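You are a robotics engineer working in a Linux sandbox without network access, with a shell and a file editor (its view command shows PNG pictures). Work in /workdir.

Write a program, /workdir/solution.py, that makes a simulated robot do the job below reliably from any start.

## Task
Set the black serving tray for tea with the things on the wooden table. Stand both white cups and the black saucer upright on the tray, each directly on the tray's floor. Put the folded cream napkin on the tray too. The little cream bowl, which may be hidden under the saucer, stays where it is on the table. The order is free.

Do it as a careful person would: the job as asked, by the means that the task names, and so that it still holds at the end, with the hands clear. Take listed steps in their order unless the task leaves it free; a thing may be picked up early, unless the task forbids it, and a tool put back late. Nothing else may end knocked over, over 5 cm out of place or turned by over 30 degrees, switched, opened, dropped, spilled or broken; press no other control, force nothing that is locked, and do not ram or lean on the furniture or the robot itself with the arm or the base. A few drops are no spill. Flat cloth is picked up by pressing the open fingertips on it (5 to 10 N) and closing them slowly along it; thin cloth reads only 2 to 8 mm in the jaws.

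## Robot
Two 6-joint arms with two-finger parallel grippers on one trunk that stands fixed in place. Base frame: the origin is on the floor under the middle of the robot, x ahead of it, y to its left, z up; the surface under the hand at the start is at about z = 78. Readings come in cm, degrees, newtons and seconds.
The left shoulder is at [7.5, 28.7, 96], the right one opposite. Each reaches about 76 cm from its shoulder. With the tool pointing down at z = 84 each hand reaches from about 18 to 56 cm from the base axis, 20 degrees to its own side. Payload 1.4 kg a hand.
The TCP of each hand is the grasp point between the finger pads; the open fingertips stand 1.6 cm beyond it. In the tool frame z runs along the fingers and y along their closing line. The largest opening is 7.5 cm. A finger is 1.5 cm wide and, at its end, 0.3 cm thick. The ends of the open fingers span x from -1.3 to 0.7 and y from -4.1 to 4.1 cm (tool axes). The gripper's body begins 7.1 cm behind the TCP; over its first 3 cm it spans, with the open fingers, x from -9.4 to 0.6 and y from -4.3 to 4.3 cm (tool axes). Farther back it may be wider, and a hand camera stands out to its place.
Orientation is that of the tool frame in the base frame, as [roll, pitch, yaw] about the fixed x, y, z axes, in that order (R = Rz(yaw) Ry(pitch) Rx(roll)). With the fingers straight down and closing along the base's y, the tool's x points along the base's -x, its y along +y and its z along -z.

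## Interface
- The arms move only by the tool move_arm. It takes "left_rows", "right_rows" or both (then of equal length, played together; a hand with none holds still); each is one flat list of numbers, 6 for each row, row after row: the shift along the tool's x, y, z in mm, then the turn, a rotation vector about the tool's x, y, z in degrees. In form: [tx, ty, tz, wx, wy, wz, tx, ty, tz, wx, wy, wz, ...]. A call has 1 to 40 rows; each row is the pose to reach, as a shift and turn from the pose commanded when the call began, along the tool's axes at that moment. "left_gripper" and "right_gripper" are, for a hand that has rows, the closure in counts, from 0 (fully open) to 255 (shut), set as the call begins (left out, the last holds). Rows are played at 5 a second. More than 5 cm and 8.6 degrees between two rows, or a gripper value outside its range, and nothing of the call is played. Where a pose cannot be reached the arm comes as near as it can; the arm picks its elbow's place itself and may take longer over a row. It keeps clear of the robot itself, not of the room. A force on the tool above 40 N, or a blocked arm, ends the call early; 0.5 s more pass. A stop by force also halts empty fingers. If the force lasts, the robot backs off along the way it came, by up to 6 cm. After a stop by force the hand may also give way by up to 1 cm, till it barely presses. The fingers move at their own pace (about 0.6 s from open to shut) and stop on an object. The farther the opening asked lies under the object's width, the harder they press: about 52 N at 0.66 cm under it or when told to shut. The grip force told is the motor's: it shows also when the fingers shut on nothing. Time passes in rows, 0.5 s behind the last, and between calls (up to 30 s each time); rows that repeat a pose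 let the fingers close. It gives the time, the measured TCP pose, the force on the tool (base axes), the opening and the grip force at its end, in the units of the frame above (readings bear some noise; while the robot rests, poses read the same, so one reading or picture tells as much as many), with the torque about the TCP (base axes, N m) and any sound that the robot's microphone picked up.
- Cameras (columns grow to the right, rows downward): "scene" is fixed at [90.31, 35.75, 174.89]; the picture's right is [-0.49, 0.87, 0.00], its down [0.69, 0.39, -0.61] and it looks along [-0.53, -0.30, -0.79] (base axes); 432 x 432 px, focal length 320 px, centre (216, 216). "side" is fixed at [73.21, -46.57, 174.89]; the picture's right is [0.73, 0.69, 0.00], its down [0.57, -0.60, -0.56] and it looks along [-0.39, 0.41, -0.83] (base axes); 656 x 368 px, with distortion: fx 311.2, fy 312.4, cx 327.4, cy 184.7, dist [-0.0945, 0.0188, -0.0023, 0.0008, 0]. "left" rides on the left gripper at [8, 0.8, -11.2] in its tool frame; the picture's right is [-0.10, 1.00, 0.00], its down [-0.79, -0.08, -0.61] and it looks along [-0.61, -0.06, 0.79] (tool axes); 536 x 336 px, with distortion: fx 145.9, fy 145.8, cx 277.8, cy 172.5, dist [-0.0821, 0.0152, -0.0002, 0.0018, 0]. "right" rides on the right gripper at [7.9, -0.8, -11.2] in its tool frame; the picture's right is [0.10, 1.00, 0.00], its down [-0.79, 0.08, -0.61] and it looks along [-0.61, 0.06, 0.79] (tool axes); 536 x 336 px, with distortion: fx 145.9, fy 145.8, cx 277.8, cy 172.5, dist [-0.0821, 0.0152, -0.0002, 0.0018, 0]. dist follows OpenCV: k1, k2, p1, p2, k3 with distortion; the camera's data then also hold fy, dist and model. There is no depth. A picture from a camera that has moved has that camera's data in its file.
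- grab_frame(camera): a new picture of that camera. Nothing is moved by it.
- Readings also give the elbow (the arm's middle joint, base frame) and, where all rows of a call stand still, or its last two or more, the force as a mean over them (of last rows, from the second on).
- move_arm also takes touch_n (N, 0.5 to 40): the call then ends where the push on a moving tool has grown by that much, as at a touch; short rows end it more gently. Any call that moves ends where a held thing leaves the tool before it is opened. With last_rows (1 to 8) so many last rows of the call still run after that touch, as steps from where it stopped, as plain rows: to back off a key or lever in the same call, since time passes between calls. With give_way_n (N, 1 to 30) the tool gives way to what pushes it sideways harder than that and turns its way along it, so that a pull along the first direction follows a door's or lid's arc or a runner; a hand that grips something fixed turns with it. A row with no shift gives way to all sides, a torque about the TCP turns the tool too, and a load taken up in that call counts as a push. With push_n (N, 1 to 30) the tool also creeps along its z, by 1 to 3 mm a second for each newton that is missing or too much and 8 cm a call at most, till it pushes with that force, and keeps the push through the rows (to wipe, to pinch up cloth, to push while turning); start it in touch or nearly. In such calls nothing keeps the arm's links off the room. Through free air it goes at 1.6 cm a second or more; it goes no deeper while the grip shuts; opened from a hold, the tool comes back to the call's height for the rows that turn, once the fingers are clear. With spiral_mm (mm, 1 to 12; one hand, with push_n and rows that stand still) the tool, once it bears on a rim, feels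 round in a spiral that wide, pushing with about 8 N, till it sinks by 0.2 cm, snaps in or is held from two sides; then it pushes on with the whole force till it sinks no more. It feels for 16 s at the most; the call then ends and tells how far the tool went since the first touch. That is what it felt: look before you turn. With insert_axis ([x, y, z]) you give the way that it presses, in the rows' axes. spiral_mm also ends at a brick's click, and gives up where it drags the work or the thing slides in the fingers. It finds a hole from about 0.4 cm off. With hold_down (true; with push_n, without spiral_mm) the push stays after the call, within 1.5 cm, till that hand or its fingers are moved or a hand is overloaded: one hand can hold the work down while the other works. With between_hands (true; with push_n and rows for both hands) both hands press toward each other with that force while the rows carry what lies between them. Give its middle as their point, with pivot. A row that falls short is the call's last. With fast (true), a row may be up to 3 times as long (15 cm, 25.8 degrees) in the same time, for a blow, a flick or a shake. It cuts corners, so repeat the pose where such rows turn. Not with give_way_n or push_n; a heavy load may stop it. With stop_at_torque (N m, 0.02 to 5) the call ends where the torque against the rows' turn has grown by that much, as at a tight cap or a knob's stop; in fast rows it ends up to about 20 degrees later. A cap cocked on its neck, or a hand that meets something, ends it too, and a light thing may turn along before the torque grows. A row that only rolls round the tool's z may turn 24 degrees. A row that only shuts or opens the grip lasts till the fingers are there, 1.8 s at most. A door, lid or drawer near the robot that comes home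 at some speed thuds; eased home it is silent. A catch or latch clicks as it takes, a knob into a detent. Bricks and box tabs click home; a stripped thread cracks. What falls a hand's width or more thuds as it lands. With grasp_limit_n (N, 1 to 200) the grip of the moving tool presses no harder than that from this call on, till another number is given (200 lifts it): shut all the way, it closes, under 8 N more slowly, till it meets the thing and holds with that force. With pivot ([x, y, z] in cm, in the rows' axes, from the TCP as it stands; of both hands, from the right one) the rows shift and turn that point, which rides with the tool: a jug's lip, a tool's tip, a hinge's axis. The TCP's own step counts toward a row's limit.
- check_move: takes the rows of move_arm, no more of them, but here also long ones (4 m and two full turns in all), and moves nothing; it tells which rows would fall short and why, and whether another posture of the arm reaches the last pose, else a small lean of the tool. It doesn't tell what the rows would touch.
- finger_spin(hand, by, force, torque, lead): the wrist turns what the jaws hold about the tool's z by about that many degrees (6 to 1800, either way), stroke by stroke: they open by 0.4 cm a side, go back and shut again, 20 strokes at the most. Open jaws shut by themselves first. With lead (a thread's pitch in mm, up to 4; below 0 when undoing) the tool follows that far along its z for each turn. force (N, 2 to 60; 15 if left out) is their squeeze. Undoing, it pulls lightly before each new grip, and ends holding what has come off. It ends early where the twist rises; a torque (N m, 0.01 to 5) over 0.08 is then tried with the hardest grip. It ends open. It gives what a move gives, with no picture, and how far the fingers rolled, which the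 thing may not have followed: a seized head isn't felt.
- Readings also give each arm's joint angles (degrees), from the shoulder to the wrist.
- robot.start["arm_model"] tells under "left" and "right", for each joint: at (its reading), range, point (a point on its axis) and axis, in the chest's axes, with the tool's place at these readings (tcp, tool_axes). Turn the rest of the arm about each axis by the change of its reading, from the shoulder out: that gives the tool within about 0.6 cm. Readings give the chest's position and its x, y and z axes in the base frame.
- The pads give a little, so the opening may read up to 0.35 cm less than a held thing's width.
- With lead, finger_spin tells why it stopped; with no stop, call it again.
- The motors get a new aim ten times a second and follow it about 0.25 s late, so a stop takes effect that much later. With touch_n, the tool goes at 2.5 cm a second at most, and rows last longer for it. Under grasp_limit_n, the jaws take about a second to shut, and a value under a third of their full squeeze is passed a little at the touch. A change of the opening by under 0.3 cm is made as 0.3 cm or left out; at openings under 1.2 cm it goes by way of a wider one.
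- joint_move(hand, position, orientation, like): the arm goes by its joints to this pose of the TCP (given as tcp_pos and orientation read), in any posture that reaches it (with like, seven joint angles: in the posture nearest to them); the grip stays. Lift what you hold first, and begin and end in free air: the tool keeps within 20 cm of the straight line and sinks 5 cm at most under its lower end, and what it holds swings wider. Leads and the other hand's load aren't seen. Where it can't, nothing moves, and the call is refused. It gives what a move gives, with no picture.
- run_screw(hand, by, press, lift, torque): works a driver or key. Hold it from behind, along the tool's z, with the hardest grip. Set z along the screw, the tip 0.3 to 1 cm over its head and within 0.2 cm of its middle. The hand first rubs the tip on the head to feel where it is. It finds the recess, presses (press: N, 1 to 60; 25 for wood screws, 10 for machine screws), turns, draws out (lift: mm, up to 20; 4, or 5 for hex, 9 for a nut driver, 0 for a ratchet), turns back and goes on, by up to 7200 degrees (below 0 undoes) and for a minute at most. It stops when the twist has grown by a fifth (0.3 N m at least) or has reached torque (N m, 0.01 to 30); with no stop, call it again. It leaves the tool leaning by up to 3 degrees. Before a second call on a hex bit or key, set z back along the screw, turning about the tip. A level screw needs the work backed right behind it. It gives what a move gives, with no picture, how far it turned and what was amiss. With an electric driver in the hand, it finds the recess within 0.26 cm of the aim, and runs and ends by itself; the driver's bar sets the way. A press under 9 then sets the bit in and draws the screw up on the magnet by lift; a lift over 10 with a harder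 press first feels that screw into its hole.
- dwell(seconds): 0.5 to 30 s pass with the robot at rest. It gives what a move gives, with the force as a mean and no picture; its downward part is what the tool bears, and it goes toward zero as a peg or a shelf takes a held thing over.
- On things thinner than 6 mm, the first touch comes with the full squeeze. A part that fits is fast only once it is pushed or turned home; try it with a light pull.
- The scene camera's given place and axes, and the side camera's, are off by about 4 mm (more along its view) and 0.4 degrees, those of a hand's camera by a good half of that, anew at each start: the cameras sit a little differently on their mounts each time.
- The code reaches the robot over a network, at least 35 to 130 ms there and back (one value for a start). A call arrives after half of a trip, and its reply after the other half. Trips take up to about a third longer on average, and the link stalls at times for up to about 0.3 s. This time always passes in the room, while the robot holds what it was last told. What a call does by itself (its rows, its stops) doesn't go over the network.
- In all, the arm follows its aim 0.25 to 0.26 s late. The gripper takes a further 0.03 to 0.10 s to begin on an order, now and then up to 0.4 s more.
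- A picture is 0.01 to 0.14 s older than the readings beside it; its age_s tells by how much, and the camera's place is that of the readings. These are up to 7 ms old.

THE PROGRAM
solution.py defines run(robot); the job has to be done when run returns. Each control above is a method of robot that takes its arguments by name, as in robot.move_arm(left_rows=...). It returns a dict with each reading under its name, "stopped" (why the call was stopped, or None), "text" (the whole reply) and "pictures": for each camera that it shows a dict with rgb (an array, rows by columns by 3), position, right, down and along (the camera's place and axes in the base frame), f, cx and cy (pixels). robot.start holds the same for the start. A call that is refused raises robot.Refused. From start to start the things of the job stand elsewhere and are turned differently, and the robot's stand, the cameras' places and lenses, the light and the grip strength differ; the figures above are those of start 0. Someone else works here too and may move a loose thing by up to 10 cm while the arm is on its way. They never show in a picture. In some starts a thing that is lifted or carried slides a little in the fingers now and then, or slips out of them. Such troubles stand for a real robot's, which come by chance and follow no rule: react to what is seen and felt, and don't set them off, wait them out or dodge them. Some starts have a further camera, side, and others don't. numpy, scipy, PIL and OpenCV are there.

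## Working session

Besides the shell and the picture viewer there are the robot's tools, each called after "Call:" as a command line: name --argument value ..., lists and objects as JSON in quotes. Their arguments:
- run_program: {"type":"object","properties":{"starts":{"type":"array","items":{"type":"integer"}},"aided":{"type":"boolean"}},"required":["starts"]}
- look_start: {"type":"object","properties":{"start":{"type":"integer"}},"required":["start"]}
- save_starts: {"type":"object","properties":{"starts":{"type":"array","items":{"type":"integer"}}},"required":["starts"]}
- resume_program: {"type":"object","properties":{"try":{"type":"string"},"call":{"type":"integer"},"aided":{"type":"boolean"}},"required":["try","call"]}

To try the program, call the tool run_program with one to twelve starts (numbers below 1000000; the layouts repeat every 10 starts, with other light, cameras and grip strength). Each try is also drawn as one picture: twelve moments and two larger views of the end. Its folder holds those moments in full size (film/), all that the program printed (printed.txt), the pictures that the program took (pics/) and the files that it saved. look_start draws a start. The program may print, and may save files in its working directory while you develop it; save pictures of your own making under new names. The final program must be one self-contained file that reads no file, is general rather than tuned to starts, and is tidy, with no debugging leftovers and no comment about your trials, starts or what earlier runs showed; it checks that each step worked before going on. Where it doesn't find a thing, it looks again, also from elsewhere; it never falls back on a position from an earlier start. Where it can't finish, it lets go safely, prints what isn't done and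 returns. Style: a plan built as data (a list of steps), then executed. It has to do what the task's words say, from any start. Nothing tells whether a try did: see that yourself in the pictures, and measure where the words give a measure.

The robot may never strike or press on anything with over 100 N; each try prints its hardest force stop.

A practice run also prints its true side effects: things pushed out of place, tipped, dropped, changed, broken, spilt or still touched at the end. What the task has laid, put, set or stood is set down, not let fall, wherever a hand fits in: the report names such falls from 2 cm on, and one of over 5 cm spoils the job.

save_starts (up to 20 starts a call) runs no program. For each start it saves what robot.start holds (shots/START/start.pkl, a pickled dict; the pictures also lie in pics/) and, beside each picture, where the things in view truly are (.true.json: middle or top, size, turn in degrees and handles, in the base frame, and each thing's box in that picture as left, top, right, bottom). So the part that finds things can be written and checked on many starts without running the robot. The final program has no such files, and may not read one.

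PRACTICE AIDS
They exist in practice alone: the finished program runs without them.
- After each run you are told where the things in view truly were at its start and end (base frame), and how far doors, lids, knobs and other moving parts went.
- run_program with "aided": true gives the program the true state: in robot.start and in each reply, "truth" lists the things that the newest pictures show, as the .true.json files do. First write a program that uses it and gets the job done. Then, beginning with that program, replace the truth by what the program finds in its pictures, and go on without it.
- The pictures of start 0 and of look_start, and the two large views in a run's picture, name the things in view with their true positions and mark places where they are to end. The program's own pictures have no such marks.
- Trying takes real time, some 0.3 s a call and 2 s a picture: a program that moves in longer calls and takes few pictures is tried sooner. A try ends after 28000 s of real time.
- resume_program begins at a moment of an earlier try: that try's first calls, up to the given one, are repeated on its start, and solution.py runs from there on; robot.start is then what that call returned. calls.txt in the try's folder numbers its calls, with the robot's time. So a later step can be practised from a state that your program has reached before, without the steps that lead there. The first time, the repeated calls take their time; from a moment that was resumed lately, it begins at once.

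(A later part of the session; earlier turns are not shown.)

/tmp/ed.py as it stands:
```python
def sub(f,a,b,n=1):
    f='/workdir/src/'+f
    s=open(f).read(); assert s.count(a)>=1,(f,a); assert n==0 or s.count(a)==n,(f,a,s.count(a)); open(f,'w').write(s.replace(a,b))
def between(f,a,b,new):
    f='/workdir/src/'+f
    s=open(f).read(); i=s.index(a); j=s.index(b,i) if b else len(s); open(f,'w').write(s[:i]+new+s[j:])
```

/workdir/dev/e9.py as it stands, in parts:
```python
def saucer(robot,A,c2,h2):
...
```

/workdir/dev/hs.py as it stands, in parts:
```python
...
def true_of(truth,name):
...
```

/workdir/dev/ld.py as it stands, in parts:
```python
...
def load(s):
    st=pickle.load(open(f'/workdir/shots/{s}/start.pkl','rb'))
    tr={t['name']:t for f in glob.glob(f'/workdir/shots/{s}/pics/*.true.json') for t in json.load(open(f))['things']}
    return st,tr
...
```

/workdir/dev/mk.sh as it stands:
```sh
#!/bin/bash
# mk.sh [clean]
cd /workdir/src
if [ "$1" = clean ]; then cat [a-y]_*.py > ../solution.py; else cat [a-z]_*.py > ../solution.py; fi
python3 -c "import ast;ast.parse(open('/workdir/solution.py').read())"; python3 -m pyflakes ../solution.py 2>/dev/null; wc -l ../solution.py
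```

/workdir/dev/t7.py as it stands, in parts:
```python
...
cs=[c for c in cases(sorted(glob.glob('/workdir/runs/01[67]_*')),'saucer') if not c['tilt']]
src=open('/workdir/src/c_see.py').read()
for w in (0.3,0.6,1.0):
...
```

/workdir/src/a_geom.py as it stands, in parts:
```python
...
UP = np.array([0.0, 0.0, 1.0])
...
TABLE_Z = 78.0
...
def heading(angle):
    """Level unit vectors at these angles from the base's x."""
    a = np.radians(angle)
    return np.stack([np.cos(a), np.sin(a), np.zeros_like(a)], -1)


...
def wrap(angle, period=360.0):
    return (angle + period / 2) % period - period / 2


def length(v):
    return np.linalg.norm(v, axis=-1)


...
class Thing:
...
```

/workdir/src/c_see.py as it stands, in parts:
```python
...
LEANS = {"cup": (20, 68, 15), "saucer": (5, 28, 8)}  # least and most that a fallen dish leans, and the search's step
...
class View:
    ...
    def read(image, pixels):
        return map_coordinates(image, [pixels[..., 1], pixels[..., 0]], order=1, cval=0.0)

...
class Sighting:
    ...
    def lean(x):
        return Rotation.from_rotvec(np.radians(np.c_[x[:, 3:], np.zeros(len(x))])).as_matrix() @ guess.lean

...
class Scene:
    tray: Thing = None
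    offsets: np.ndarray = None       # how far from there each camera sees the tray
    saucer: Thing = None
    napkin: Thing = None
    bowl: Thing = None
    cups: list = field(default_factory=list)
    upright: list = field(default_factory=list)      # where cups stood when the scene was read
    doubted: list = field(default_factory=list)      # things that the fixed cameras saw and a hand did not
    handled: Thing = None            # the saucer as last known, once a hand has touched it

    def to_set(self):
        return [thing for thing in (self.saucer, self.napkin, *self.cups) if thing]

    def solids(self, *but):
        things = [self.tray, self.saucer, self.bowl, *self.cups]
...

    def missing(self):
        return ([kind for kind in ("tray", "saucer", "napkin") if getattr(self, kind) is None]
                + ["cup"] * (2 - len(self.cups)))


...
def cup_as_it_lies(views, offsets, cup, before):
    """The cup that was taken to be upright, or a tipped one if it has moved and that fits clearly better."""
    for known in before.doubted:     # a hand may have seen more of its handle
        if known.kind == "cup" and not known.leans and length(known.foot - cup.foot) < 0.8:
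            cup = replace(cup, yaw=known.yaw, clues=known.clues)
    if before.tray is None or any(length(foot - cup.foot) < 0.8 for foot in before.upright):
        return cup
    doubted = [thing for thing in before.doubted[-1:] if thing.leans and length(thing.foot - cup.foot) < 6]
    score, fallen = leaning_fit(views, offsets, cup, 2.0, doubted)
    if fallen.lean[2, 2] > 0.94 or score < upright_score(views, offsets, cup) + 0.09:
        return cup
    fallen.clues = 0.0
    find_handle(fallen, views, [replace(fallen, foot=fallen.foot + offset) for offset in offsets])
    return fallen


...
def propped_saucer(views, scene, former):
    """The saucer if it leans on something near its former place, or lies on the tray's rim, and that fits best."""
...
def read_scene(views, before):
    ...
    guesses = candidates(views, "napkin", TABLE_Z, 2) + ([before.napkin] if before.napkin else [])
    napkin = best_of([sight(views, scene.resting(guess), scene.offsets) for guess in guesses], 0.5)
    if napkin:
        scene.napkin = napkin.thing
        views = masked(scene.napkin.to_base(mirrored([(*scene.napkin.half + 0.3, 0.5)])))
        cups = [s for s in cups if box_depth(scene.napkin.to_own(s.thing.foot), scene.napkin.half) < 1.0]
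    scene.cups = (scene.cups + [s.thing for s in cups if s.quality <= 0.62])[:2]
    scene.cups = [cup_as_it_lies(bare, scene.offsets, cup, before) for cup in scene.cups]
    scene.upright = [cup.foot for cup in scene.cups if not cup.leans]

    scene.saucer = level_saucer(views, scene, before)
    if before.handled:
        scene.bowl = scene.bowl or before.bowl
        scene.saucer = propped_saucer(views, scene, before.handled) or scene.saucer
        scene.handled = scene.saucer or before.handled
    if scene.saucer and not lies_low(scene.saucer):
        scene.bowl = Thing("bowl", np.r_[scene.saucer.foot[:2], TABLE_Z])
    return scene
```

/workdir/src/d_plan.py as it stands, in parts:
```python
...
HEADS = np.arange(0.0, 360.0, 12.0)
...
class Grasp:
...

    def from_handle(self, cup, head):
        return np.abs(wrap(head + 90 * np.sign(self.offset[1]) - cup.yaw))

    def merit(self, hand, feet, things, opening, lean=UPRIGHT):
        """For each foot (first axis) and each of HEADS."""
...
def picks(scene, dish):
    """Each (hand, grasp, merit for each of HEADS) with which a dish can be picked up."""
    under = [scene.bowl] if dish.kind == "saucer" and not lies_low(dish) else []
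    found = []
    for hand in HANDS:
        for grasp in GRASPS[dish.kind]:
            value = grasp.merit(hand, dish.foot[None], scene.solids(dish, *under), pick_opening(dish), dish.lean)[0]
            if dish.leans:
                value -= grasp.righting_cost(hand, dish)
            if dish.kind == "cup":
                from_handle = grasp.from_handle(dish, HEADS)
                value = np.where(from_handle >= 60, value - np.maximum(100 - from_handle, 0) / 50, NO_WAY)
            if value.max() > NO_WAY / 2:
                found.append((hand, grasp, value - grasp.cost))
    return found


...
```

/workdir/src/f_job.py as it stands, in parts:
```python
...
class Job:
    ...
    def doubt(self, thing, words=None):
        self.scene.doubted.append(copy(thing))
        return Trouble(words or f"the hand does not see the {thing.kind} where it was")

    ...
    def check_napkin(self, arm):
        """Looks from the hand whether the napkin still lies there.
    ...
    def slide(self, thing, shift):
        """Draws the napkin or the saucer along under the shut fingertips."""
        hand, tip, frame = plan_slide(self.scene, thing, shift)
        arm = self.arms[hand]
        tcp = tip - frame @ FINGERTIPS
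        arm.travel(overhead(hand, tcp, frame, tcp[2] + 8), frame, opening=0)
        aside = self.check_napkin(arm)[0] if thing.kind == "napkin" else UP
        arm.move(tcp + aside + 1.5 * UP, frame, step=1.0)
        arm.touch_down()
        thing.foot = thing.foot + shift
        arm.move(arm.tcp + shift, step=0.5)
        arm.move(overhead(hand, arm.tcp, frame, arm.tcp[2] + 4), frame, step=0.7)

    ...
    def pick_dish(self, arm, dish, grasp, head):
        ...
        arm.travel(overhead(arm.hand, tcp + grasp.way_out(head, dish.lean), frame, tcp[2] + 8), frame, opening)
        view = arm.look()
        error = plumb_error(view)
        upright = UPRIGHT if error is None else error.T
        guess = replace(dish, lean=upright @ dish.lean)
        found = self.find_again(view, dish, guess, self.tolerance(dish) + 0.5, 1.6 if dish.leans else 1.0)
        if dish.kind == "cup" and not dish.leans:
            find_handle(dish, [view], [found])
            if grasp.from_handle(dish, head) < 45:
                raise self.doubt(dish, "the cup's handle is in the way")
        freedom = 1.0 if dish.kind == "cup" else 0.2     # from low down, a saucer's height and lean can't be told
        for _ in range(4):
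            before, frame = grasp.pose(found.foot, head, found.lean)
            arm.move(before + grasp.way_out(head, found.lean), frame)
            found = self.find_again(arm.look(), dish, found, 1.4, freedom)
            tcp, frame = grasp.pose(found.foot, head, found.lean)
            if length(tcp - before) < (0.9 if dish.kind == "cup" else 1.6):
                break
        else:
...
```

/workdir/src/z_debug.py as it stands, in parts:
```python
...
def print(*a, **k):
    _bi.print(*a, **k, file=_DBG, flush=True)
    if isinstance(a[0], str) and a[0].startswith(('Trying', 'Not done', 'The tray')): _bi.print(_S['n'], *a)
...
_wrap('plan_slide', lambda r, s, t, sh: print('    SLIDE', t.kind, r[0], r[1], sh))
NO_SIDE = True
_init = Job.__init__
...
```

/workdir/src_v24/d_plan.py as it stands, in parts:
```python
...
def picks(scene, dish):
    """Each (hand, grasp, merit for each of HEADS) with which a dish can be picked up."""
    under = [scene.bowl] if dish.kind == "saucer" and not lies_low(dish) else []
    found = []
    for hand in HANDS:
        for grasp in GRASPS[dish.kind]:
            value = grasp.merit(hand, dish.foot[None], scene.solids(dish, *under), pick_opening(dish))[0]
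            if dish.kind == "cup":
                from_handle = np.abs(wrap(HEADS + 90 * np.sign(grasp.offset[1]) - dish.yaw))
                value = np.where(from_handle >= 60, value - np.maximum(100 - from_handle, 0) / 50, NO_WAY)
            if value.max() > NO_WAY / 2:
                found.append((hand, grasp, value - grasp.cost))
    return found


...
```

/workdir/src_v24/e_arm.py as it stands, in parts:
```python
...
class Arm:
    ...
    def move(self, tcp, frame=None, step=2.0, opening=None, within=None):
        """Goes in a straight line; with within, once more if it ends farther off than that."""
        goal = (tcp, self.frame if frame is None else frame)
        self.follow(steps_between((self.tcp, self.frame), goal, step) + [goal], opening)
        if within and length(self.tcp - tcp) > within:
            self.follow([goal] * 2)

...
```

View /workdir/pics/m1.png

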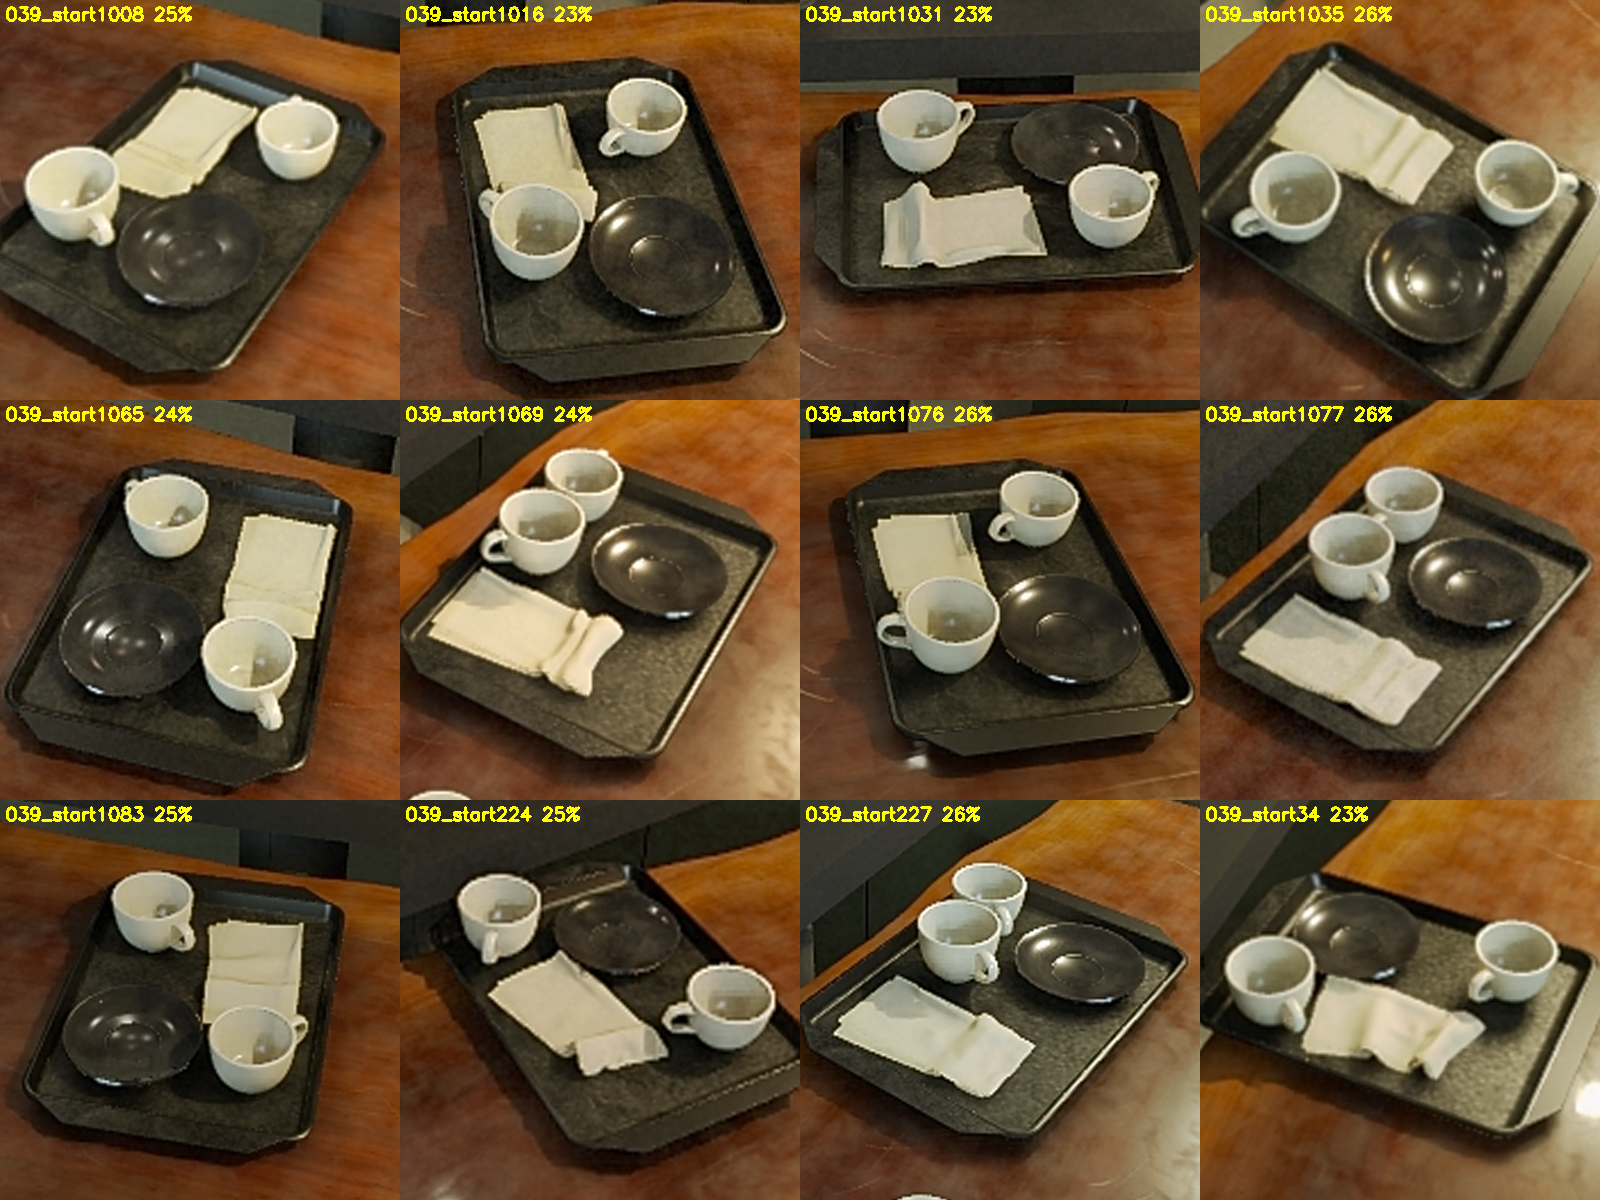

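```bash
cd /workdir/dev; cat chk.py; python3 - <<'E'
import pickle
L=pickle.load(open('/workdir/runs/039_start1076/log.pkl','rb'))
e=[e for e in L if e[0]=='pic'][-1]; 
for k in ('napkin','large cup','saucer'): print(e[4][k])
E
grep -v "^[0-9]* [lr] " /workdir/runs/039_start1076/dbg.txt | cut -c1-330 | sed -n 12,70p
```

```text
exec(open('/workdir/dev/hs.py').read())
import re
for r in sorted(sum([glob.glob('/workdir/runs/'+p) for p in sys.argv[1:]],[])):
    L=pickle.load(open(f'{r}/log.pkl','rb')); tr=[e for e in L if e[0]=='pic'][-1][4]
    t=true_of(tr,'serving tray'); tray=Thing('tray',t[0],t[1]); C=np.array(tr['napkin']['corners'])
    hull=cv2.convexHull(C[:,:2].astype(np.float32)); out=r.split('/')[-1]
    for n,rad in(('saucer',4.2),('small cup',2.1),('large cup',2.2)):
        p,_,tilt=true_of(tr,n)
        out+=' | %s z%.1f t%d wall%4.1f nap%4.1f'%(n[:2],p[2],tilt,box_depth(tray.to_own(p),TRAY_FLOOR),-cv2.pointPolygonTest(hull,tuple(map(float,p[:2])),True)-rad)
    out+=' | nap %d%% top%.1f edge%4.1f'%(100*tr['napkin']['lies_open'],tr['napkin']['top_z'],box_depth(tray.to_own(C),TRAY_FLOOR).min())
    d=open(f'{r}/dbg.txt').read(); print(out,'| surveys',d.count('SCENE'),'slides',d.count('SLIDE'))
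{'name': 'napkin', 'centre': [51.7, -2.8, 78.7], 'corners': [[61.6, 0.7, 78.3], [42.8, 4.4, 78.8], [41.4, -6.7, 78.4], [58.6, -8.4, 78.8]], 'top_z': 81.2, 'own_corners': [[41.4, -6.7, 78.4], [42.8, -7.2, 78.6], [43.0, -7.8, 78.4], [41.2, -5.0, 78.5]], 'lies_open': 0.26}
{'name': 'large cup', 'centre': [63.7, -6.0, 81.7], 'size': [12.2, 9.5, 6.9], 'yaw': -98.0, 'tilt': 0, 'foot_top_z': [78.3, 85.2], 'handles': [[62.9, -11.6, 82.6]]}
{'name': 'saucer', 'centre': [64.4, 8.2, 79.4], 'size': [15.2, 14.8, 2.3], 'yaw': -109.0, 'tilt': 0, 'foot_top_z': [78.3, 80.6]}
    DRAG [-4.  2.  0.]
    SLIDE napkin right [ 70.6 -28.3  78.4] [-4.  2.  0.]
    25 PLUMB [ 0.4 -1.8]
    NAPKIN shift [ 0.7 -1.2  0. ] e[-0.3 -1.1]
33 | SCENE | tray[55.1  3.5 78. ] e[-1.2 -0.1  0. ] y0 | saucer[65.8  7.2 78.3] e[-1.   0.2  0. ] | napkin[ 68.5 -27.7  78. ] e[-1.  0.] h[10.1  5.5] y61 | bowl[ 51.9 -35.2  78. ] e[-1.1 -0.2  0. ] | cup[ 32.3 -29.3  78. ] e[-1.8 -0.1  0. ] y57 | cup[37.3 33.  78. ] e[-1.3  0.2  0. ] y3
    ARRANGE napkin[48.5 -2.7]y356 cup[63.1 -5.6] cup[45.3 11.4] gap 1.3
    DRAG [0. 0. 0.]
    ARRANGE napkin[48.5 -2.7]y356 cup[63.1 -5.6] cup[45.3 11.4] gap 1.3
    36 PLUMB [-0.5 -3.9]
    NAPKIN shift [0.7 0.  0. ] e[-0.4  0. ]
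    38 PLUMB None
    56 PLUMB [ 0.1 -1.3]
69 | SCENE | tray[55.2  3.5 78. ] e[-1.1 -0.1  0. ] y-0 | saucer[65.9  7.2 78.3] e[-0.9  0.2  0. ] | napkin[43.4  0.2 78.3] e[-2.9  0.6] h[10.1  5.3] y170 | bowl[ 51.9 -35.2  78. ] e[-1.1 -0.2  0. ] | cup[ 32.3 -29.2  78. ] e[-1.8 -0.1  0. ] y-13 | cup[37.3 33.  78. ] e[-1.3  0.2  0. ] y3
    ARRANGE napkin[48.5 -2.8]y170 cup[63.5 -5.8] cup[45. 12.] gap 0.8
    ARRANGE napkin[48.5 -2.8]y170 cup[63.5 -5.8] cup[45. 12.] gap 0.8
    SLIDE napkin right [44.7 -0.5 78.7] [ 5.2 -3.   0. ]
    72 PLUMB [-1.4  2.1]
    NAPKIN shift [ 1.6 -1.5  0. ] e[-1.4 -0.9]
79 | SCENE | tray[55.1  3.5 78. ] e[-1.2 -0.1  0. ] y0 | saucer[65.8  7.2 78.3] e[-1.   0.2  0. ] | napkin[49.6 -2.8 78.3] e[-1.5 -0.3] h[9.1 5.8] y171 | bowl[ 51.9 -35.2  78. ] e[-1.1 -0.2  0. ] | cup[ 32.4 -29.3  78. ] e[-1.8 -0.2  0. ] y57 | cup[37.3 33.  78. ] e[-1.3  0.2  0. ] y3
    ARRANGE cup[64.2 -5.7] cup[45.7 11.1] gap 1.3
    ARRANGE cup[64.2 -5.7] cup[45.7 11.1] gap 1.3
    TRANSFER right tilt 40 [-0.2  4.3  4.9] 288.0 48.0
    82 PLUMB [-0.8 -5.8]
    82 DISH [ 32.4 -28.6  78.8] e[-1.8  0.5  0.8] y57 [0.6 6.2] q0.67 s1.00
    84 DISH [ 32.7 -28.7  79. ] e[-1.5  0.4  1. ] y57 [0.8 6.5] q0.63 s0.97
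    CARRY top 4.5
    HELD [0. 0. 0.] true e[ 0.6 -0.4 -0.8] y103
    PLACE [64.2 -5.7 78.3]
98 | SCENE | tray[55.2  3.4 78. ] e[-1.1 -0.2  0. ] y1 | saucer[66.5  6.1 78.8] e[-0.3 -0.9  0.5] LEANS [-2.7 -8. ] | napkin[47.6 -2.3 78.3] e[-3.5  0.2] h[7.2 5.9] y175 | bowl[ 51.9 -35.2  78. ] e[-1.1 -0.2  0. ] | cup[37.3 33.1 78. ] e[-1.3  0.2  0. ] y3 | cup[62.7 -4.7 78.3] e[-1.2 -0.   0. ] y-2
    ARRANGE saucer[62.9  8.4] cup[45.7 11. ] gap 1.3
    ARRANGE saucer[62.9  8.4] cup[45.7 11. ] gap 1.3
    SLIDE saucer left [65.3  6.9 79. ] [-3.6  2.4 -0.5]
109 | SCENE | tray[55.1  3.5 78. ] e[-1.2 -0.1  0. ] y0 | saucer[63.   8.2 78.3] e[-1.4 -0.   0. ] | napkin[46.7 -2.3 78.3] e[-4.4  0.2] h[6.1 5.8] y173 | bowl[ 51.9 -35.2  78. ] e[-1.1 -0.2  0. ] | cup[37.3 33.1 78. ] e[-1.3  0.2  0. ] y3 | cup[62.7 -4.7 78.3] e[-1.2 -0.   0. ] y-2
    ARRANGE cup[46.8 10.5] gap 3.5
    ARRANGE cup[46.8 10.5] gap 3.5
    TRANSFER left tilt 9 [-0.3  4.3  5.1] 36.0 36.0
    111 PLUMB [0.3 1.7]
    111 DISH [39.4 32.6 77.5] e[ 0.7 -0.2 -0.5] y3 [-1.8  0.4] q0.56 s0.90
    113 DISH [39.4 32.7 77.3] e[ 0.8 -0.1 -0.7] y3 [-0.3 -1. ] q0.53 s0.89
    CARRY top 4.5
    HELD [-0.3  0.8  0. ] true e[-0.3 -1.3  0.4] y67
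    PLACE [47.   9.6 78.3]
125 | SCENE | tray[55.2  3.4 78. ] e[-1.1 -0.2  0. ] y1 | saucer[63.1  8.2 78.3] e[-1.3 -0.   0. ] | napkin[46.3 -2.3 78.3] e[-4.8  0.2] h[5.8 5.9] y172 | bowl[ 51.9 -35.2  78. ] e[-1.1 -0.2  0. ] | cup[46.9 11.  78.3] e[-1. -0.  0.] y2 | cup[62.7 -4.7 78.3] e[-1.2 -0.   0. ] y-2
The tray is set.
```

```bash
cd /workdir/dev; cat > t57.py <<'E'
exec(open('/workdir/dev/hs.py').read())
out=[]
for r in sorted(sum([glob.glob('/workdir/runs/'+p) for p in sys.argv[1:]],[])):
    L=pickle.load(open(f'{r}/log.pkl','rb')); tr=[e for e in L if e[0]=='pic'][-1][4]
    a,b,s=[true_of(tr,n) for n in('small cup','large cup','saucer')]
    hs=[length((p[0]+6.0*heading(p[1])-q[0])[:2])-1.3-4.5 for p,q in((a,b),(b,a))]
    hh=length((a[0]+6*heading(a[1])-b[0]-6*heading(b[1]))[:2])-2
    out.append((min(hs),hh,length((a[0]-b[0])[:2])-9.2,min(length((p[0]-s[0])[:2]) for p in(a,b))-7.5-3.7,r.split('/')[-1]))
for k in range(4): print([(o[-1],round(o[k],1)) for o in sorted(out,key=lambda o:o[k])[:6]])
print(len(out))
E
python3 t57.py '019_*' '02[01]_*' '03[789]_*'; grep -v "^[0-9]* [lr] " /workdir/runs/039_start1077/dbg.txt | cut -c1-330 | tail -24
```

```text
[('039_start1077', np.float64(0.2)), ('039_start227', np.float64(1.2)), ('021_start37', np.float64(2.3)), ('019_start10', np.float64(2.7)), ('037_start207', np.float64(3.4)), ('021_start30', np.float64(3.7))]
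[('021_start37', np.float64(7.4)), ('039_start227', np.float64(7.6)), ('039_start1077', np.float64(8.4)), ('020_start27', np.float64(9.6)), ('037_start203', np.float64(10.0)), ('038_start226', np.float64(11.9))]
[('039_start1069', np.float64(1.3)), ('039_start227', np.float64(1.4)), ('037_start205', np.float64(1.6)), ('021_start37', np.float64(1.9)), ('037_start207', np.float64(2.1)), ('039_start1077', np.float64(2.8))]
[('021_start36', np.float64(1.0)), ('020_start26', np.float64(1.0)), ('037_start206', np.float64(1.5)), ('038_start225', np.float64(1.6)), ('019_start13', np.float64(1.7)), ('038_start34', np.float64(1.7))]
64
52 pic  [napkin [ 31.4 -16.7  98.7   6. ]]
    52 PLUMB [1.5 0.6]
65 | SCENE | tray[42.7 -6.4 78. ] e[ 0.8 -1.   0. ] y0 | saucer[48.5  0.  78.3] e[ 0.7 -0.7  0. ] | napkin[ 40.9 -17.5  78.3] e[ 0.4 -0.5] h[9.8 5.5] y-1 | bowl[ 53.6 -40.5  78. ] e[ 0.6 -0.5  0. ] | cup[ 33.6 -36.3  78. ] e[ 0.6 -0.5  0. ] y2 | cup[44.3 27.  78. ] e[ 0.7 -1.5  0. ] y-128
    ARRANGE cup[35.6 -6.1] cup[35.9  5.7] gap 1.9
    ARRANGE cup[35.6 -6.1] cup[35.9  5.7] gap 1.9
    TRANSFER right tilt 9 [-0.3  4.3  5.1] 0.0 0.0
    67 PLUMB [4.5 2.3]
    67 DISH [ 32.8 -36.3  79.2] e[-0.2 -0.5  1.2] y2 [-3.4 -0.8] q0.71 s0.93
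    69 DISH [ 32.7 -36.   79.2] e[-0.3 -0.3  1.2] y2 [-2.7  0.3] q0.66 s0.89
    CARRY top 4.5
    HELD [ 1.  -0.8  0. ] true e[-0.4  0.2  0.3] y29
    PLACE [34.5 -5.3 78.3]
81 | SCENE | tray[42.7 -6.4 78. ] e[ 0.8 -1.   0. ] y0 | saucer[48.4  0.  78.3] e[ 0.6 -0.7  0. ] | napkin[ 40.9 -17.5  78.3] e[ 0.4 -0.5] h[9.8 5.5] y-1 | bowl[ 53.6 -40.5  78. ] e[ 0.6 -0.5  0. ] | cup[35.5 -6.3 78.3] e[ 0.5 -0.5  0. ] y-1 | cup[44.3 27.  78. ] e[ 0.7 -1.5  0. ] y-128
    ARRANGE cup[35.9  5.6] gap 2.0
    ARRANGE cup[35.9  5.6] gap 2.0
    TRANSFER left tilt 21 [-0.3  4.3  5. ] 312.0 300.0
    84 PLUMB [ 0.1 -3.9]
    84 DISH [42.6 28.1 77.5] e[-1.  -0.5 -0.5] y-128 [-1.1  5.2] q0.70 s1.00
    86 DISH [43.  28.1 77.7] e[-0.7 -0.4 -0.3] y-128 [-0.8  4.1] q0.68 s0.90
    CARRY top 6.5
    HELD [ 1.  -1.3  0. ] true e[-0.3  0.7  0.1] y95
    PLACE [34.8  6.9 78.3]
99 | SCENE | tray[42.7 -6.3 78. ] e[ 0.8 -0.9  0. ] y0 | saucer[48.5  0.  78.3] e[ 0.7 -0.7  0. ] | napkin[ 40.9 -17.5  78.3] e[ 0.4 -0.5] h[9.8 5.5] y-1 | bowl[ 53.6 -40.5  78. ] e[ 0.6 -0.5  0. ] | cup[36.2  5.5 78.3] e[ 0.8 -0.8  0. ] y-20 | cup[35.5 -6.2 78.3] e[ 0.5 -0.5  0. ] y-1
The tray is set.
```

```bash
cd /workdir; python3 - <<'E'
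exec(open('/tmp/ed.py').read())
sub('d_plan.py','''                from_handle = grasp.from_handle(dish, HEADS)
''','''                from_handle = np.abs(wrap(HEADS + 90 * np.sign(grasp.offset[1]) - dish.yaw))
''')
sub('d_plan.py','''    def from_handle(self, cup, head):
        return np.abs(wrap(head + 90 * np.sign(self.offset[1]) - cup.yaw))

''','')
sub('f_job.py','''            if grasp.from_handle(dish, head) < 45:
                raise self.doubt(dish, "the cup's handle is in the way")
''','''            if abs(wrap(dish.yaw - guess.yaw)) > 25:
                raise self.doubt(dish, "the cup's handle is not where it seemed to be")
''')
sub('c_see.py','''# where cups stood when the scene was read''','''# where dishes stood upright when the scene was read''')
sub('c_see.py','''    def missing(self):''','''    def stood_there(self, dish):
        return any(length(foot - dish.foot) < 0.9 for foot in self.upright)

    def missing(self):''')
sub('c_see.py','''    if before.tray is None or any(length(foot - cup.foot) < 0.8 for foot in before.upright):''','''    if before.tray is None or before.stood_there(cup):''')
sub('c_see.py','''    scene.upright = [cup.foot for cup in scene.cups if not cup.leans]

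''','''
''')
sub('c_see.py','''        scene.saucer = propped_saucer(views, scene, before.handled) or scene.saucer
''','''        if not (scene.saucer and before.stood_there(scene.saucer)):
            scene.saucer = propped_saucer(views, scene, before.handled) or scene.saucer
''')
sub('c_see.py','''        scene.bowl = Thing("bowl", np.r_[scene.saucer.foot[:2], TABLE_Z])
    return scene''','''        scene.bowl = Thing("bowl", np.r_[scene.saucer.foot[:2], TABLE_Z])
    scene.upright = [dish.foot for dish in (scene.saucer, *scene.cups) if dish and not dish.leans]
    return scene''')
sub('c_see.py','''    if fallen.lean[2, 2] > 0.94 or score''','''    if fallen.lean[2, 2] > np.cos(np.radians(LEANS["cup"][0])) or score''')
sub('f_job.py','''        aside = self.check_napkin(arm)[0] if thing.kind == "napkin" else UP
        arm.move(tcp + aside + 1.5 * UP, frame, step=1.0)
''','''        above = self.check_napkin(arm)[0] + 1.5 * UP if thing.kind == "napkin" else 2.5 * UP
        arm.move(tcp + above, frame, step=1.0)
''')
E
dev/mk.sh
```

```text
1762 ../solution.py
```

```bash
cd /workdir; sed -i 's/^NO_SIDE = True/NO_SIDE = False/' src/z_debug.py; dev/mk.sh; cp -r src src_v40
```

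```text
1762 ../solution.py
```

Call:
run_program --starts '[230,231,232,233,234,235,236,237,238,239,240,241]' --aided true

```text
start 230: the program ran to its end; ended at 280 s after 108 calls; force stops 0; side effects: none; picture: runs/040_start230/film.png
truly, at the start (base frame, cm): saucer middle [53.0, -30.0, 82.1], turned -90.0 degrees; tray top [44.5, 11.0, 78.3], turned -11.0 degrees; small cup middle [42.1, 47.3, 81.1], turned 54.0 degrees; large cup middle [32.7, -29.5, 81.4], turned 135.0 degrees; napkin middle [72.9, -23.9, 78.2], its own corners [[71.5, -12.8, 78.1], [72.8, -13.4, 78.4], [71.4, -13.3, 78.2], [73.6, -12.9, 78.2]], 27% lying open; serving tray middle [44.5, 11.0, 79.2], turned -11.0 degrees; tasting bowl middle [53.0, -30.0, 79.5], turned -90.0 degrees
truly, at the end (base frame, cm): saucer middle [51.3, 15.8, 79.4], turned -27.0 degrees; tray top [44.5, 11.0, 78.3], turned -11.0 degrees; small cup middle [36.5, 19.3, 81.4], turned 40.0 degrees; large cup middle [30.5, 6.5, 81.7], turned 100.0 degrees; napkin middle [44.5, 4.1, 78.7], its own corners [[34.0, 1.4, 78.4], [34.4, 2.0, 78.7], [34.5, 1.1, 78.5], [33.9, 3.1, 78.6]], 25% lying open; teaspoon middle [21.5, 71.5, 86.7], turned -4.0 degrees; teaspoon middle [22.0, 76.2, 86.7], turned 3.0 degrees; tasting bowl middle [53.0, -30.0, 79.5], turned -90.0 degrees; sugar bowl lid middle [54.5, 73.5, 93.6], turned -90.0 degrees
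108 The tray is set.

start 231: the program ran to its end; ended at 298 s after 120 calls; force stops 0; side effects: none; picture: runs/040_start231/film.png
truly, at the start (base frame, cm): saucer middle [48.0, -40.0, 82.1], turned -90.0 degrees; tray top [37.9, -3.9, 78.3], turned -88.0 degrees; small cup middle [44.5, 30.2, 81.1], turned 136.0 degrees; large cup middle [28.0, -46.1, 81.4], turned 123.0 degrees; napkin middle [67.9, -33.9, 78.2], its own corners [[66.5, -22.7, 78.1], [67.8, -23.4, 78.4], [66.4, -23.3, 78.2], [68.6, -22.9, 78.2]], 27% lying open; serving tray middle [37.9, -3.9, 79.2], turned -88.0 degrees; tasting bowl middle [48.0, -40.0, 79.5], turned -90.0 degrees
truly, at the end (base frame, cm): saucer middle [32.5, -0.6, 79.4], turned 7.0 degrees; tray top [37.9, -3.9, 78.3], turned -88.0 degrees; small cup middle [43.9, 8.2, 81.4], turned 133.0 degrees; large cup middle [31.5, -14.4, 81.7], turned 127.0 degrees; napkin middle [46.5, -8.1, 78.9], its own corners [[39.6, 0.1, 78.4], [41.2, 0.3, 78.7], [40.0, -0.3, 78.5], [41.3, 0.9, 78.5]], 24% lying open; teaspoon middle [16.5, 61.5, 86.7], turned -4.0 degrees; teaspoon middle [17.0, 66.2, 86.7], turned 3.0 degrees; tasting bowl middle [48.0, -40.0, 79.5], turned -90.0 degrees; sugar bowl lid middle [49.5, 63.5, 93.6], turned -90.0 degrees; sugar bowl middle [49.5, 63.5, 89.2], turned -90.0 degrees
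13 Trying to stand the saucer on the tray: the right arm stopped: stopped in row 11 (right hand): the held thing left the tool; the commanded pose is now the measured one.
120 The tray is set.

start 232: the program ran to its end; ended at 255 s after 102 calls; force stops 0; side effects: none; picture: runs/040_start232/film.png
truly, at the start (base frame, cm): saucer middle [48.0, -40.0, 82.1], turned -90.0 degrees; tray top [47.1, -0.5, 78.3], turned 14.0 degrees; small cup middle [48.3, 26.9, 81.1], turned 13.0 degrees; large cup middle [32.7, -42.9, 81.4], turned 74.0 degrees; napkin middle [67.9, -33.9, 78.2], its own corners [[66.5, -22.8, 78.1], [67.8, -23.4, 78.4], [66.4, -23.3, 78.2], [68.6, -22.9, 78.2]], 27% lying open; serving tray middle [47.1, -0.5, 79.2], turned 14.0 degrees; tasting bowl middle [48.0, -40.0, 79.5], turned -90.0 degrees
truly, at the end (base frame, cm): saucer middle [56.3, -3.2, 79.4], turned -52.0 degrees; tray top [47.1, -0.5, 78.3], turned 14.0 degrees; small cup middle [57.2, 9.1, 81.4], turned -37.0 degrees; large cup middle [41.1, -7.6, 81.7], turned 70.0 degrees; napkin middle [38.7, 3.8, 78.6], its own corners [[31.9, -4.9, 78.4], [30.7, -2.9, 78.7], [31.5, -3.8, 78.6], [30.7, -3.4, 78.5]], 26% lying open; teaspoon middle [16.5, 61.5, 86.7], turned -4.0 degrees; teaspoon middle [17.0, 66.2, 86.7], turned 3.0 degrees; tasting bowl middle [48.0, -40.0, 79.5], turned -90.0 degrees; sugar bowl lid middle [49.5, 63.5, 93.6], turned -90.0 degrees; sugar bowl middle [49.5, 63.5, 89.2], turned -90.0 degrees
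102 The tray is set.

start 233: the program ran to its end; ended at 348 s after 135 calls; force stops 0; side effects: none; picture: runs/040_start233/film.png
truly, at the start (base frame, cm): saucer middle [53.0, -40.0, 82.1], turned -90.0 degrees; tray top [50.5, -3.7, 78.3], turned 1.0 degrees; small cup middle [43.0, 26.1, 81.1], turned -143.0 degrees; large cup middle [28.3, -32.3, 81.4], turned 7.0 degrees; napkin middle [72.9, -33.9, 78.2], its own corners [[71.5, -22.8, 78.1], [72.8, -23.4, 78.4], [71.4, -23.3, 78.2], [73.6, -22.9, 78.2]], 27% lying open; serving tray middle [50.5, -3.7, 79.2], turned 1.0 degrees; tasting bowl middle [53.0, -40.0, 79.5], turned -90.0 degrees
truly, at the end (base frame, cm): saucer middle [58.6, -8.7, 79.4], turned -65.0 degrees; tray top [50.5, -3.7, 78.3], turned 1.0 degrees; small cup middle [59.4, 5.7, 81.4], turned 142.0 degrees; large cup middle [43.0, -10.4, 81.7], turned 27.0 degrees; napkin middle [43.9, 2.0, 78.9], its own corners [[40.6, -3.1, 78.4], [35.8, -4.3, 78.4], [36.1, -5.0, 78.4], [39.3, -2.2, 78.3]], 24% lying open; teaspoon middle [21.5, 61.5, 86.7], turned -4.0 degrees; teaspoon middle [22.0, 66.2, 86.7], turned 3.0 degrees; tasting bowl middle [53.0, -40.0, 79.5], turned -90.0 degrees; sugar bowl lid middle [54.5, 63.5, 93.6], turned -90.0 degrees; sugar bowl middle [54.5, 63.5, 89.2], turned -90.0 degrees; tea box middle [22.0, 79.0, 125.9], turned -1.0 degrees
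75 Trying to stand the first cup on the tray: the hand does not see the cup where it was.
103 Trying to stand the second cup on the tray: the hand does not see the cup where it was.
111 Trying to stand the second cup on the tray: the hand does not see the cup where it was.
135 The tray is set.

start 234: the program ran to its end; ended at 268 s after 113 calls; force stops 0; side effects: none; picture: runs/040_start234/film.png
truly, at the start (base frame, cm): saucer middle [53.0, -35.0, 82.1], turned -90.0 degrees; tray top [40.4, 6.2, 78.3], turned 175.0 degrees; small cup middle [58.3, 33.3, 81.1], turned -147.0 degrees; large cup middle [32.7, -26.4, 81.4], turned -37.0 degrees; napkin middle [72.9, -28.9, 78.2], its own corners [[71.5, -17.8, 78.1], [72.8, -18.4, 78.4], [71.4, -18.3, 78.2], [73.6, -17.9, 78.2]], 27% lying open; serving tray middle [40.4, 6.2, 79.2], turned 175.0 degrees; tasting bowl middle [53.0, -35.0, 79.5], turned -90.0 degrees
truly, at the end (base frame, cm): saucer middle [32.9, 12.6, 79.4], turned -43.0 degrees; tray top [40.4, 6.2, 78.3], turned 175.0 degrees; small cup middle [51.1, 11.2, 81.4], turned -121.0 degrees; large cup middle [27.8, 0.0, 81.7], turned -3.0 degrees; napkin middle [41.6, 0.4, 79.0], its own corners [[34.7, -5.3, 78.4], [32.7, -4.2, 78.6], [32.4, -4.3, 78.4], [32.5, -3.5, 78.4]], 23% lying open; teaspoon middle [21.5, 66.5, 86.7], turned -4.0 degrees; teaspoon middle [22.0, 71.2, 86.7], turned 3.0 degrees; tasting bowl middle [53.0, -35.0, 79.5], turned -91.0 degrees; sugar bowl lid middle [54.5, 68.5, 93.6], turned -90.0 degrees; sugar bowl middle [54.5, 68.5, 89.2], turned -90.0 degrees
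113 The tray is set.

start 235: the program ran to its end; ended at 318 s after 127 calls; force stops 0; side effects: none; picture: runs/040_start235/film.png
truly, at the start (base frame, cm): saucer middle [53.0, -40.0, 82.1], turned -90.0 degrees; tray top [52.8, -5.1, 78.3], turned -174.0 degrees; small cup middle [52.3, 26.6, 81.1], turned 104.0 degrees; large cup middle [33.0, -31.4, 81.4], turned -108.0 degrees; napkin middle [72.9, -33.9, 78.2], its own corners [[71.5, -22.8, 78.1], [72.8, -23.4, 78.4], [71.4, -23.3, 78.2], [73.6, -22.9, 78.2]], 27% lying open; serving tray middle [52.8, -5.1, 79.2], turned -174.0 degrees; tasting bowl middle [53.0, -40.0, 79.5], turned -90.0 degrees
truly, at the end (base frame, cm): saucer middle [61.7, -9.3, 79.4], turned -41.0 degrees; tray top [52.8, -5.1, 78.3], turned -174.0 degrees; small cup middle [63.6, 4.9, 81.4], turned 57.0 degrees; large cup middle [44.6, -12.7, 81.7], turned -107.0 degrees; napkin middle [46.4, 1.3, 78.7], its own corners [[37.8, -5.3, 78.4], [37.8, -4.3, 78.7], [38.2, -4.9, 78.6], [37.0, -3.6, 78.5]], 24% lying open; teaspoon middle [21.5, 61.5, 86.7], turned -4.0 degrees; teaspoon middle [22.0, 66.2, 86.7], turned 3.0 degrees; tasting bowl middle [53.0, -40.0, 79.5], turned -89.0 degrees; sugar bowl lid middle [54.5, 63.5, 93.6], turned -90.0 degrees; sugar bowl middle [54.5, 63.5, 89.2], turned -90.0 degrees
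127 The tray is set.

start 236: the program ran to its end; ended at 316 s after 121 calls; force stops 0; side effects: none; picture: runs/040_start236/film.png
truly, at the start (base frame, cm): saucer middle [53.0, -35.0, 82.1], turned -90.0 degrees; tray top [56.3, 3.6, 78.3], turned 176.0 degrees; small cup middle [38.8, 31.5, 81.1], turned -83.0 degrees; large cup middle [32.9, -28.6, 81.4], turned 158.0 degrees; napkin middle [72.9, -28.9, 78.2], its own corners [[71.5, -17.8, 78.1], [72.8, -18.4, 78.4], [71.4, -18.3, 78.2], [73.6, -17.9, 78.2]], 27% lying open; serving tray middle [56.3, 3.6, 79.2], turned 176.0 degrees; tasting bowl middle [53.0, -35.0, 79.5], turned -90.0 degrees
truly, at the end (base frame, cm): saucer middle [66.0, 7.9, 79.4], turned -100.0 degrees; tray top [56.3, 3.6, 78.3], turned 176.0 degrees; small cup middle [49.0, 9.8, 81.4], turned -63.0 degrees; large cup middle [64.9, -4.1, 81.7], turned 141.0 degrees; napkin middle [50.5, -2.4, 78.7], its own corners [[40.3, -6.7, 78.4], [41.1, -5.9, 78.7], [41.3, -6.6, 78.5], [39.8, -4.9, 78.5]], 26% lying open; teaspoon middle [21.5, 66.5, 86.7], turned -4.0 degrees; teaspoon middle [22.0, 71.2, 86.7], turned 3.0 degrees; tasting bowl middle [53.0, -35.0, 79.5], turned -90.0 degrees; sugar bowl lid middle [54.5, 68.5, 93.6], turned -90.0 degrees; sugar bowl middle [54.5, 68.5, 89.2], turned -90.0 degrees
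121 The tray is set.

start 237: the program ran to its end; ended at 255 s after 106 calls; force stops 0; side effects: none; picture: runs/040_start237/film.png
truly, at the start (base frame, cm): saucer middle [53.0, -40.0, 82.1], turned -90.0 degrees; tray top [41.9, -5.4, 78.3], turned -95.0 degrees; small cup middle [43.8, 27.2, 81.1], turned -82.0 degrees; large cup middle [34.2, -36.4, 81.4], turned -27.0 degrees; napkin middle [72.9, -33.9, 78.2], its own corners [[71.5, -22.8, 78.1], [72.8, -23.4, 78.4], [71.4, -23.3, 78.2], [73.6, -22.9, 78.2]], 27% lying open; serving tray middle [41.9, -5.4, 79.2], turned -95.0 degrees; tasting bowl middle [53.0, -40.0, 79.5], turned -90.0 degrees
truly, at the end (base frame, cm): saucer middle [47.4, 0.1, 79.4], turned -77.0 degrees; tray top [41.9, -5.4, 78.3], turned -95.0 degrees; small cup middle [34.6, 6.1, 81.4], turned -141.0 degrees; large cup middle [35.5, -5.6, 81.7], turned -28.0 degrees; napkin middle [39.2, -16.0, 78.7], its own corners [[29.9, -21.6, 78.4], [29.6, -19.5, 78.8], [30.1, -20.8, 78.5], [29.2, -19.7, 78.5]], 25% lying open; teaspoon middle [21.5, 61.5, 86.7], turned -4.0 degrees; teaspoon middle [22.0, 66.2, 86.7], turned 3.0 degrees; tasting bowl middle [53.0, -40.0, 79.5], turned -90.0 degrees; sugar bowl lid middle [54.5, 63.5, 93.6], turned -90.0 degrees; sugar bowl middle [54.5, 63.5, 89.2], turned -90.0 degrees
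106 The tray is set.

start 238: the program ran to its end; ended at 283 s after 109 calls; force stops 0; side effects: none; picture: runs/040_start238/film.png
truly, at the start (base frame, cm): saucer middle [53.0, -40.0, 82.1], turned -90.0 degrees; tray top [58.2, -3.8, 78.3], turned -9.0 degrees; small cup middle [43.3, 36.6, 81.1], turned -170.0 degrees; large cup middle [36.5, -38.0, 81.4], turned 60.0 degrees; napkin middle [72.9, -33.9, 78.2], its own corners [[71.5, -22.8, 78.1], [72.8, -23.4, 78.4], [71.4, -23.3, 78.2], [73.6, -22.9, 78.2]], 27% lying open; serving tray middle [58.2, -3.8, 79.2], turned -9.0 degrees; tasting bowl middle [53.0, -40.0, 79.5], turned -90.0 degrees
truly, at the end (base frame, cm): saucer middle [67.3, 0.0, 79.4], turned -120.0 degrees; tray top [58.2, -3.8, 78.3], turned -9.0 degrees; small cup middle [49.6, 3.5, 81.4], turned -162.0 degrees; large cup middle [66.6, -11.9, 81.7], turned 48.0 degrees; napkin middle [50.3, -8.9, 78.7], its own corners [[40.1, -13.4, 78.4], [40.6, -12.1, 78.7], [40.4, -12.4, 78.6], [39.6, -11.5, 78.5]], 26% lying open; teaspoon middle [21.5, 61.5, 86.7], turned -4.0 degrees; teaspoon middle [22.0, 66.2, 86.7], turned 3.0 degrees; tasting bowl middle [53.4, -39.7, 79.5], turned -97.0 degrees; sugar bowl lid middle [54.5, 63.5, 93.6], turned -90.0 degrees; sugar bowl middle [54.5, 63.5, 89.2], turned -90.0 degrees; tea box middle [22.0, 79.0, 125.9], turned -1.0 degrees
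109 The tray is set.

start 239: the program ran to its end; ended at 303 s after 124 calls; force stops 0; side effects: none; picture: runs/040_start239/film.png
truly, at the start (base frame, cm): saucer middle [53.0, -35.0, 82.1], turned -90.0 degrees; tray top [44.6, 0.8, 78.3], turned -82.0 degrees; small cup middle [39.5, 41.7, 81.1], turned 90.0 degrees; large cup middle [27.2, -41.5, 81.4], turned 138.0 degrees; napkin middle [72.9, -28.9, 78.2], its own corners [[71.5, -17.8, 78.1], [72.8, -18.4, 78.4], [71.4, -18.3, 78.2], [73.6, -17.9, 78.2]], 27% lying open; serving tray middle [44.6, 0.8, 79.2], turned -82.0 degrees; tasting bowl middle [53.0, -35.0, 79.5], turned -90.0 degrees
truly, at the end (base frame, cm): saucer middle [48.6, 6.5, 79.4], turned -65.0 degrees; tray top [44.6, 0.8, 78.3], turned -82.0 degrees; small cup middle [36.5, 11.7, 81.4], turned 32.0 degrees; large cup middle [35.4, 0.3, 81.7], turned 160.0 degrees; napkin middle [45.3, -9.4, 78.7], its own corners [[37.8, -17.2, 78.4], [37.2, -15.9, 78.7], [38.1, -16.9, 78.5], [36.7, -15.5, 78.5]], 25% lying open; teaspoon middle [21.5, 66.5, 86.7], turned -4.0 degrees; teaspoon middle [22.0, 71.2, 86.7], turned 3.0 degrees; tasting bowl middle [53.0, -35.0, 79.5], turned -90.0 degrees; sugar bowl lid middle [54.5, 68.5, 93.6], turned -90.0 degrees; sugar bowl middle [54.5, 68.5, 89.2], turned -90.0 degrees
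13 Trying to stand the saucer on the tray: the saucer is not in the fingers.
124 The tray is set.

start 240: the program ran to its end; ended at 373 s after 140 calls; force stops 0; side effects: none; picture: runs/040_start240/film.png
truly, at the start (base frame, cm): saucer middle [53.0, -30.0, 82.1], turned -90.0 degrees; tray top [44.5, 11.0, 78.3], turned -11.0 degrees; small cup middle [42.1, 47.3, 81.1], turned 54.0 degrees; large cup middle [32.7, -29.5, 81.4], turned 135.0 degrees; napkin middle [72.9, -23.9, 78.2], its own corners [[71.5, -12.8, 78.1], [72.8, -13.4, 78.4], [71.4, -13.3, 78.2], [73.6, -12.9, 78.2]], 27% lying open; serving tray middle [44.5, 11.0, 79.2], turned -11.0 degrees; tasting bowl middle [53.0, -30.0, 79.5], turned -90.0 degrees
truly, at the end (base frame, cm): saucer middle [51.8, 15.7, 79.4], turned -28.0 degrees; tray top [44.5, 11.0, 78.3], turned -11.0 degrees; small cup middle [37.3, 20.2, 81.4], turned 18.0 degrees; large cup middle [57.2, 1.0, 81.7], turned -80.0 degrees; napkin middle [44.9, 4.3, 79.0], its own corners [[35.0, 0.5, 78.4], [36.3, 0.1, 78.6], [35.6, -0.1, 78.4], [34.9, 1.6, 78.5]], 22% lying open; teaspoon middle [21.5, 71.5, 86.7], turned -4.0 degrees; teaspoon middle [22.0, 76.2, 86.7], turned 3.0 degrees; tasting bowl middle [53.0, -30.0, 79.5], turned -90.0 degrees; sugar bowl lid middle [54.5, 73.5, 93.6], turned -90.0 degrees
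82 Trying to stand the first cup on the tray: the left arm stopped: stopped in row 6 (left hand): the held thing left the tool; the commanded pose is now the measured one.
115 Trying to stand the second cup on the tray: the right arm stopped: stopped in row 5 (right hand): the held thing left the tool; the commanded pose is now the measured one.
140 The tray is set.

start 241: the program ran to its end; ended at 245 s after 97 calls; force stops 0; side effects: none; picture: runs/040_start241/film.png
truly, at the start (base frame, cm): saucer middle [48.0, -40.0, 82.1], turned -90.0 degrees; tray top [37.9, -3.9, 78.3], turned -88.0 degrees; small cup middle [44.5, 30.2, 81.1], turned 136.0 degrees; large cup middle [28.0, -46.1, 81.4], turned 123.0 degrees; napkin middle [67.9, -33.9, 78.2], its own corners [[66.5, -22.8, 78.1], [67.8, -23.4, 78.4], [66.4, -23.3, 78.2], [68.6, -22.9, 78.2]], 27% lying open; serving tray middle [37.9, -3.9, 79.2], turned -88.0 degrees; tasting bowl middle [48.0, -40.0, 79.5], turned -90.0 degrees
truly, at the end (base frame, cm): saucer middle [43.0, -9.3, 79.4], turned -73.0 degrees; tray top [37.9, -3.9, 78.3], turned -88.0 degrees; small cup middle [28.9, -4.6, 81.4], turned 144.0 degrees; large cup middle [29.9, -16.6, 81.7], turned 157.0 degrees; napkin middle [38.8, 4.5, 78.8], its own corners [[31.2, -2.7, 78.4], [30.4, -1.1, 78.7], [31.1, -2.2, 78.5], [29.9, -0.8, 78.5]], 24% lying open; teaspoon middle [16.5, 61.5, 86.7], turned -4.0 degrees; teaspoon middle [17.0, 66.2, 86.7], turned 3.0 degrees; tasting bowl middle [48.1, -40.0, 79.5], turned -88.0 degrees; sugar bowl lid middle [49.5, 63.5, 93.6], turned -90.0 degrees; sugar bowl middle [49.5, 63.5, 89.2], turned -90.0 degrees
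97 The tray is set.
```

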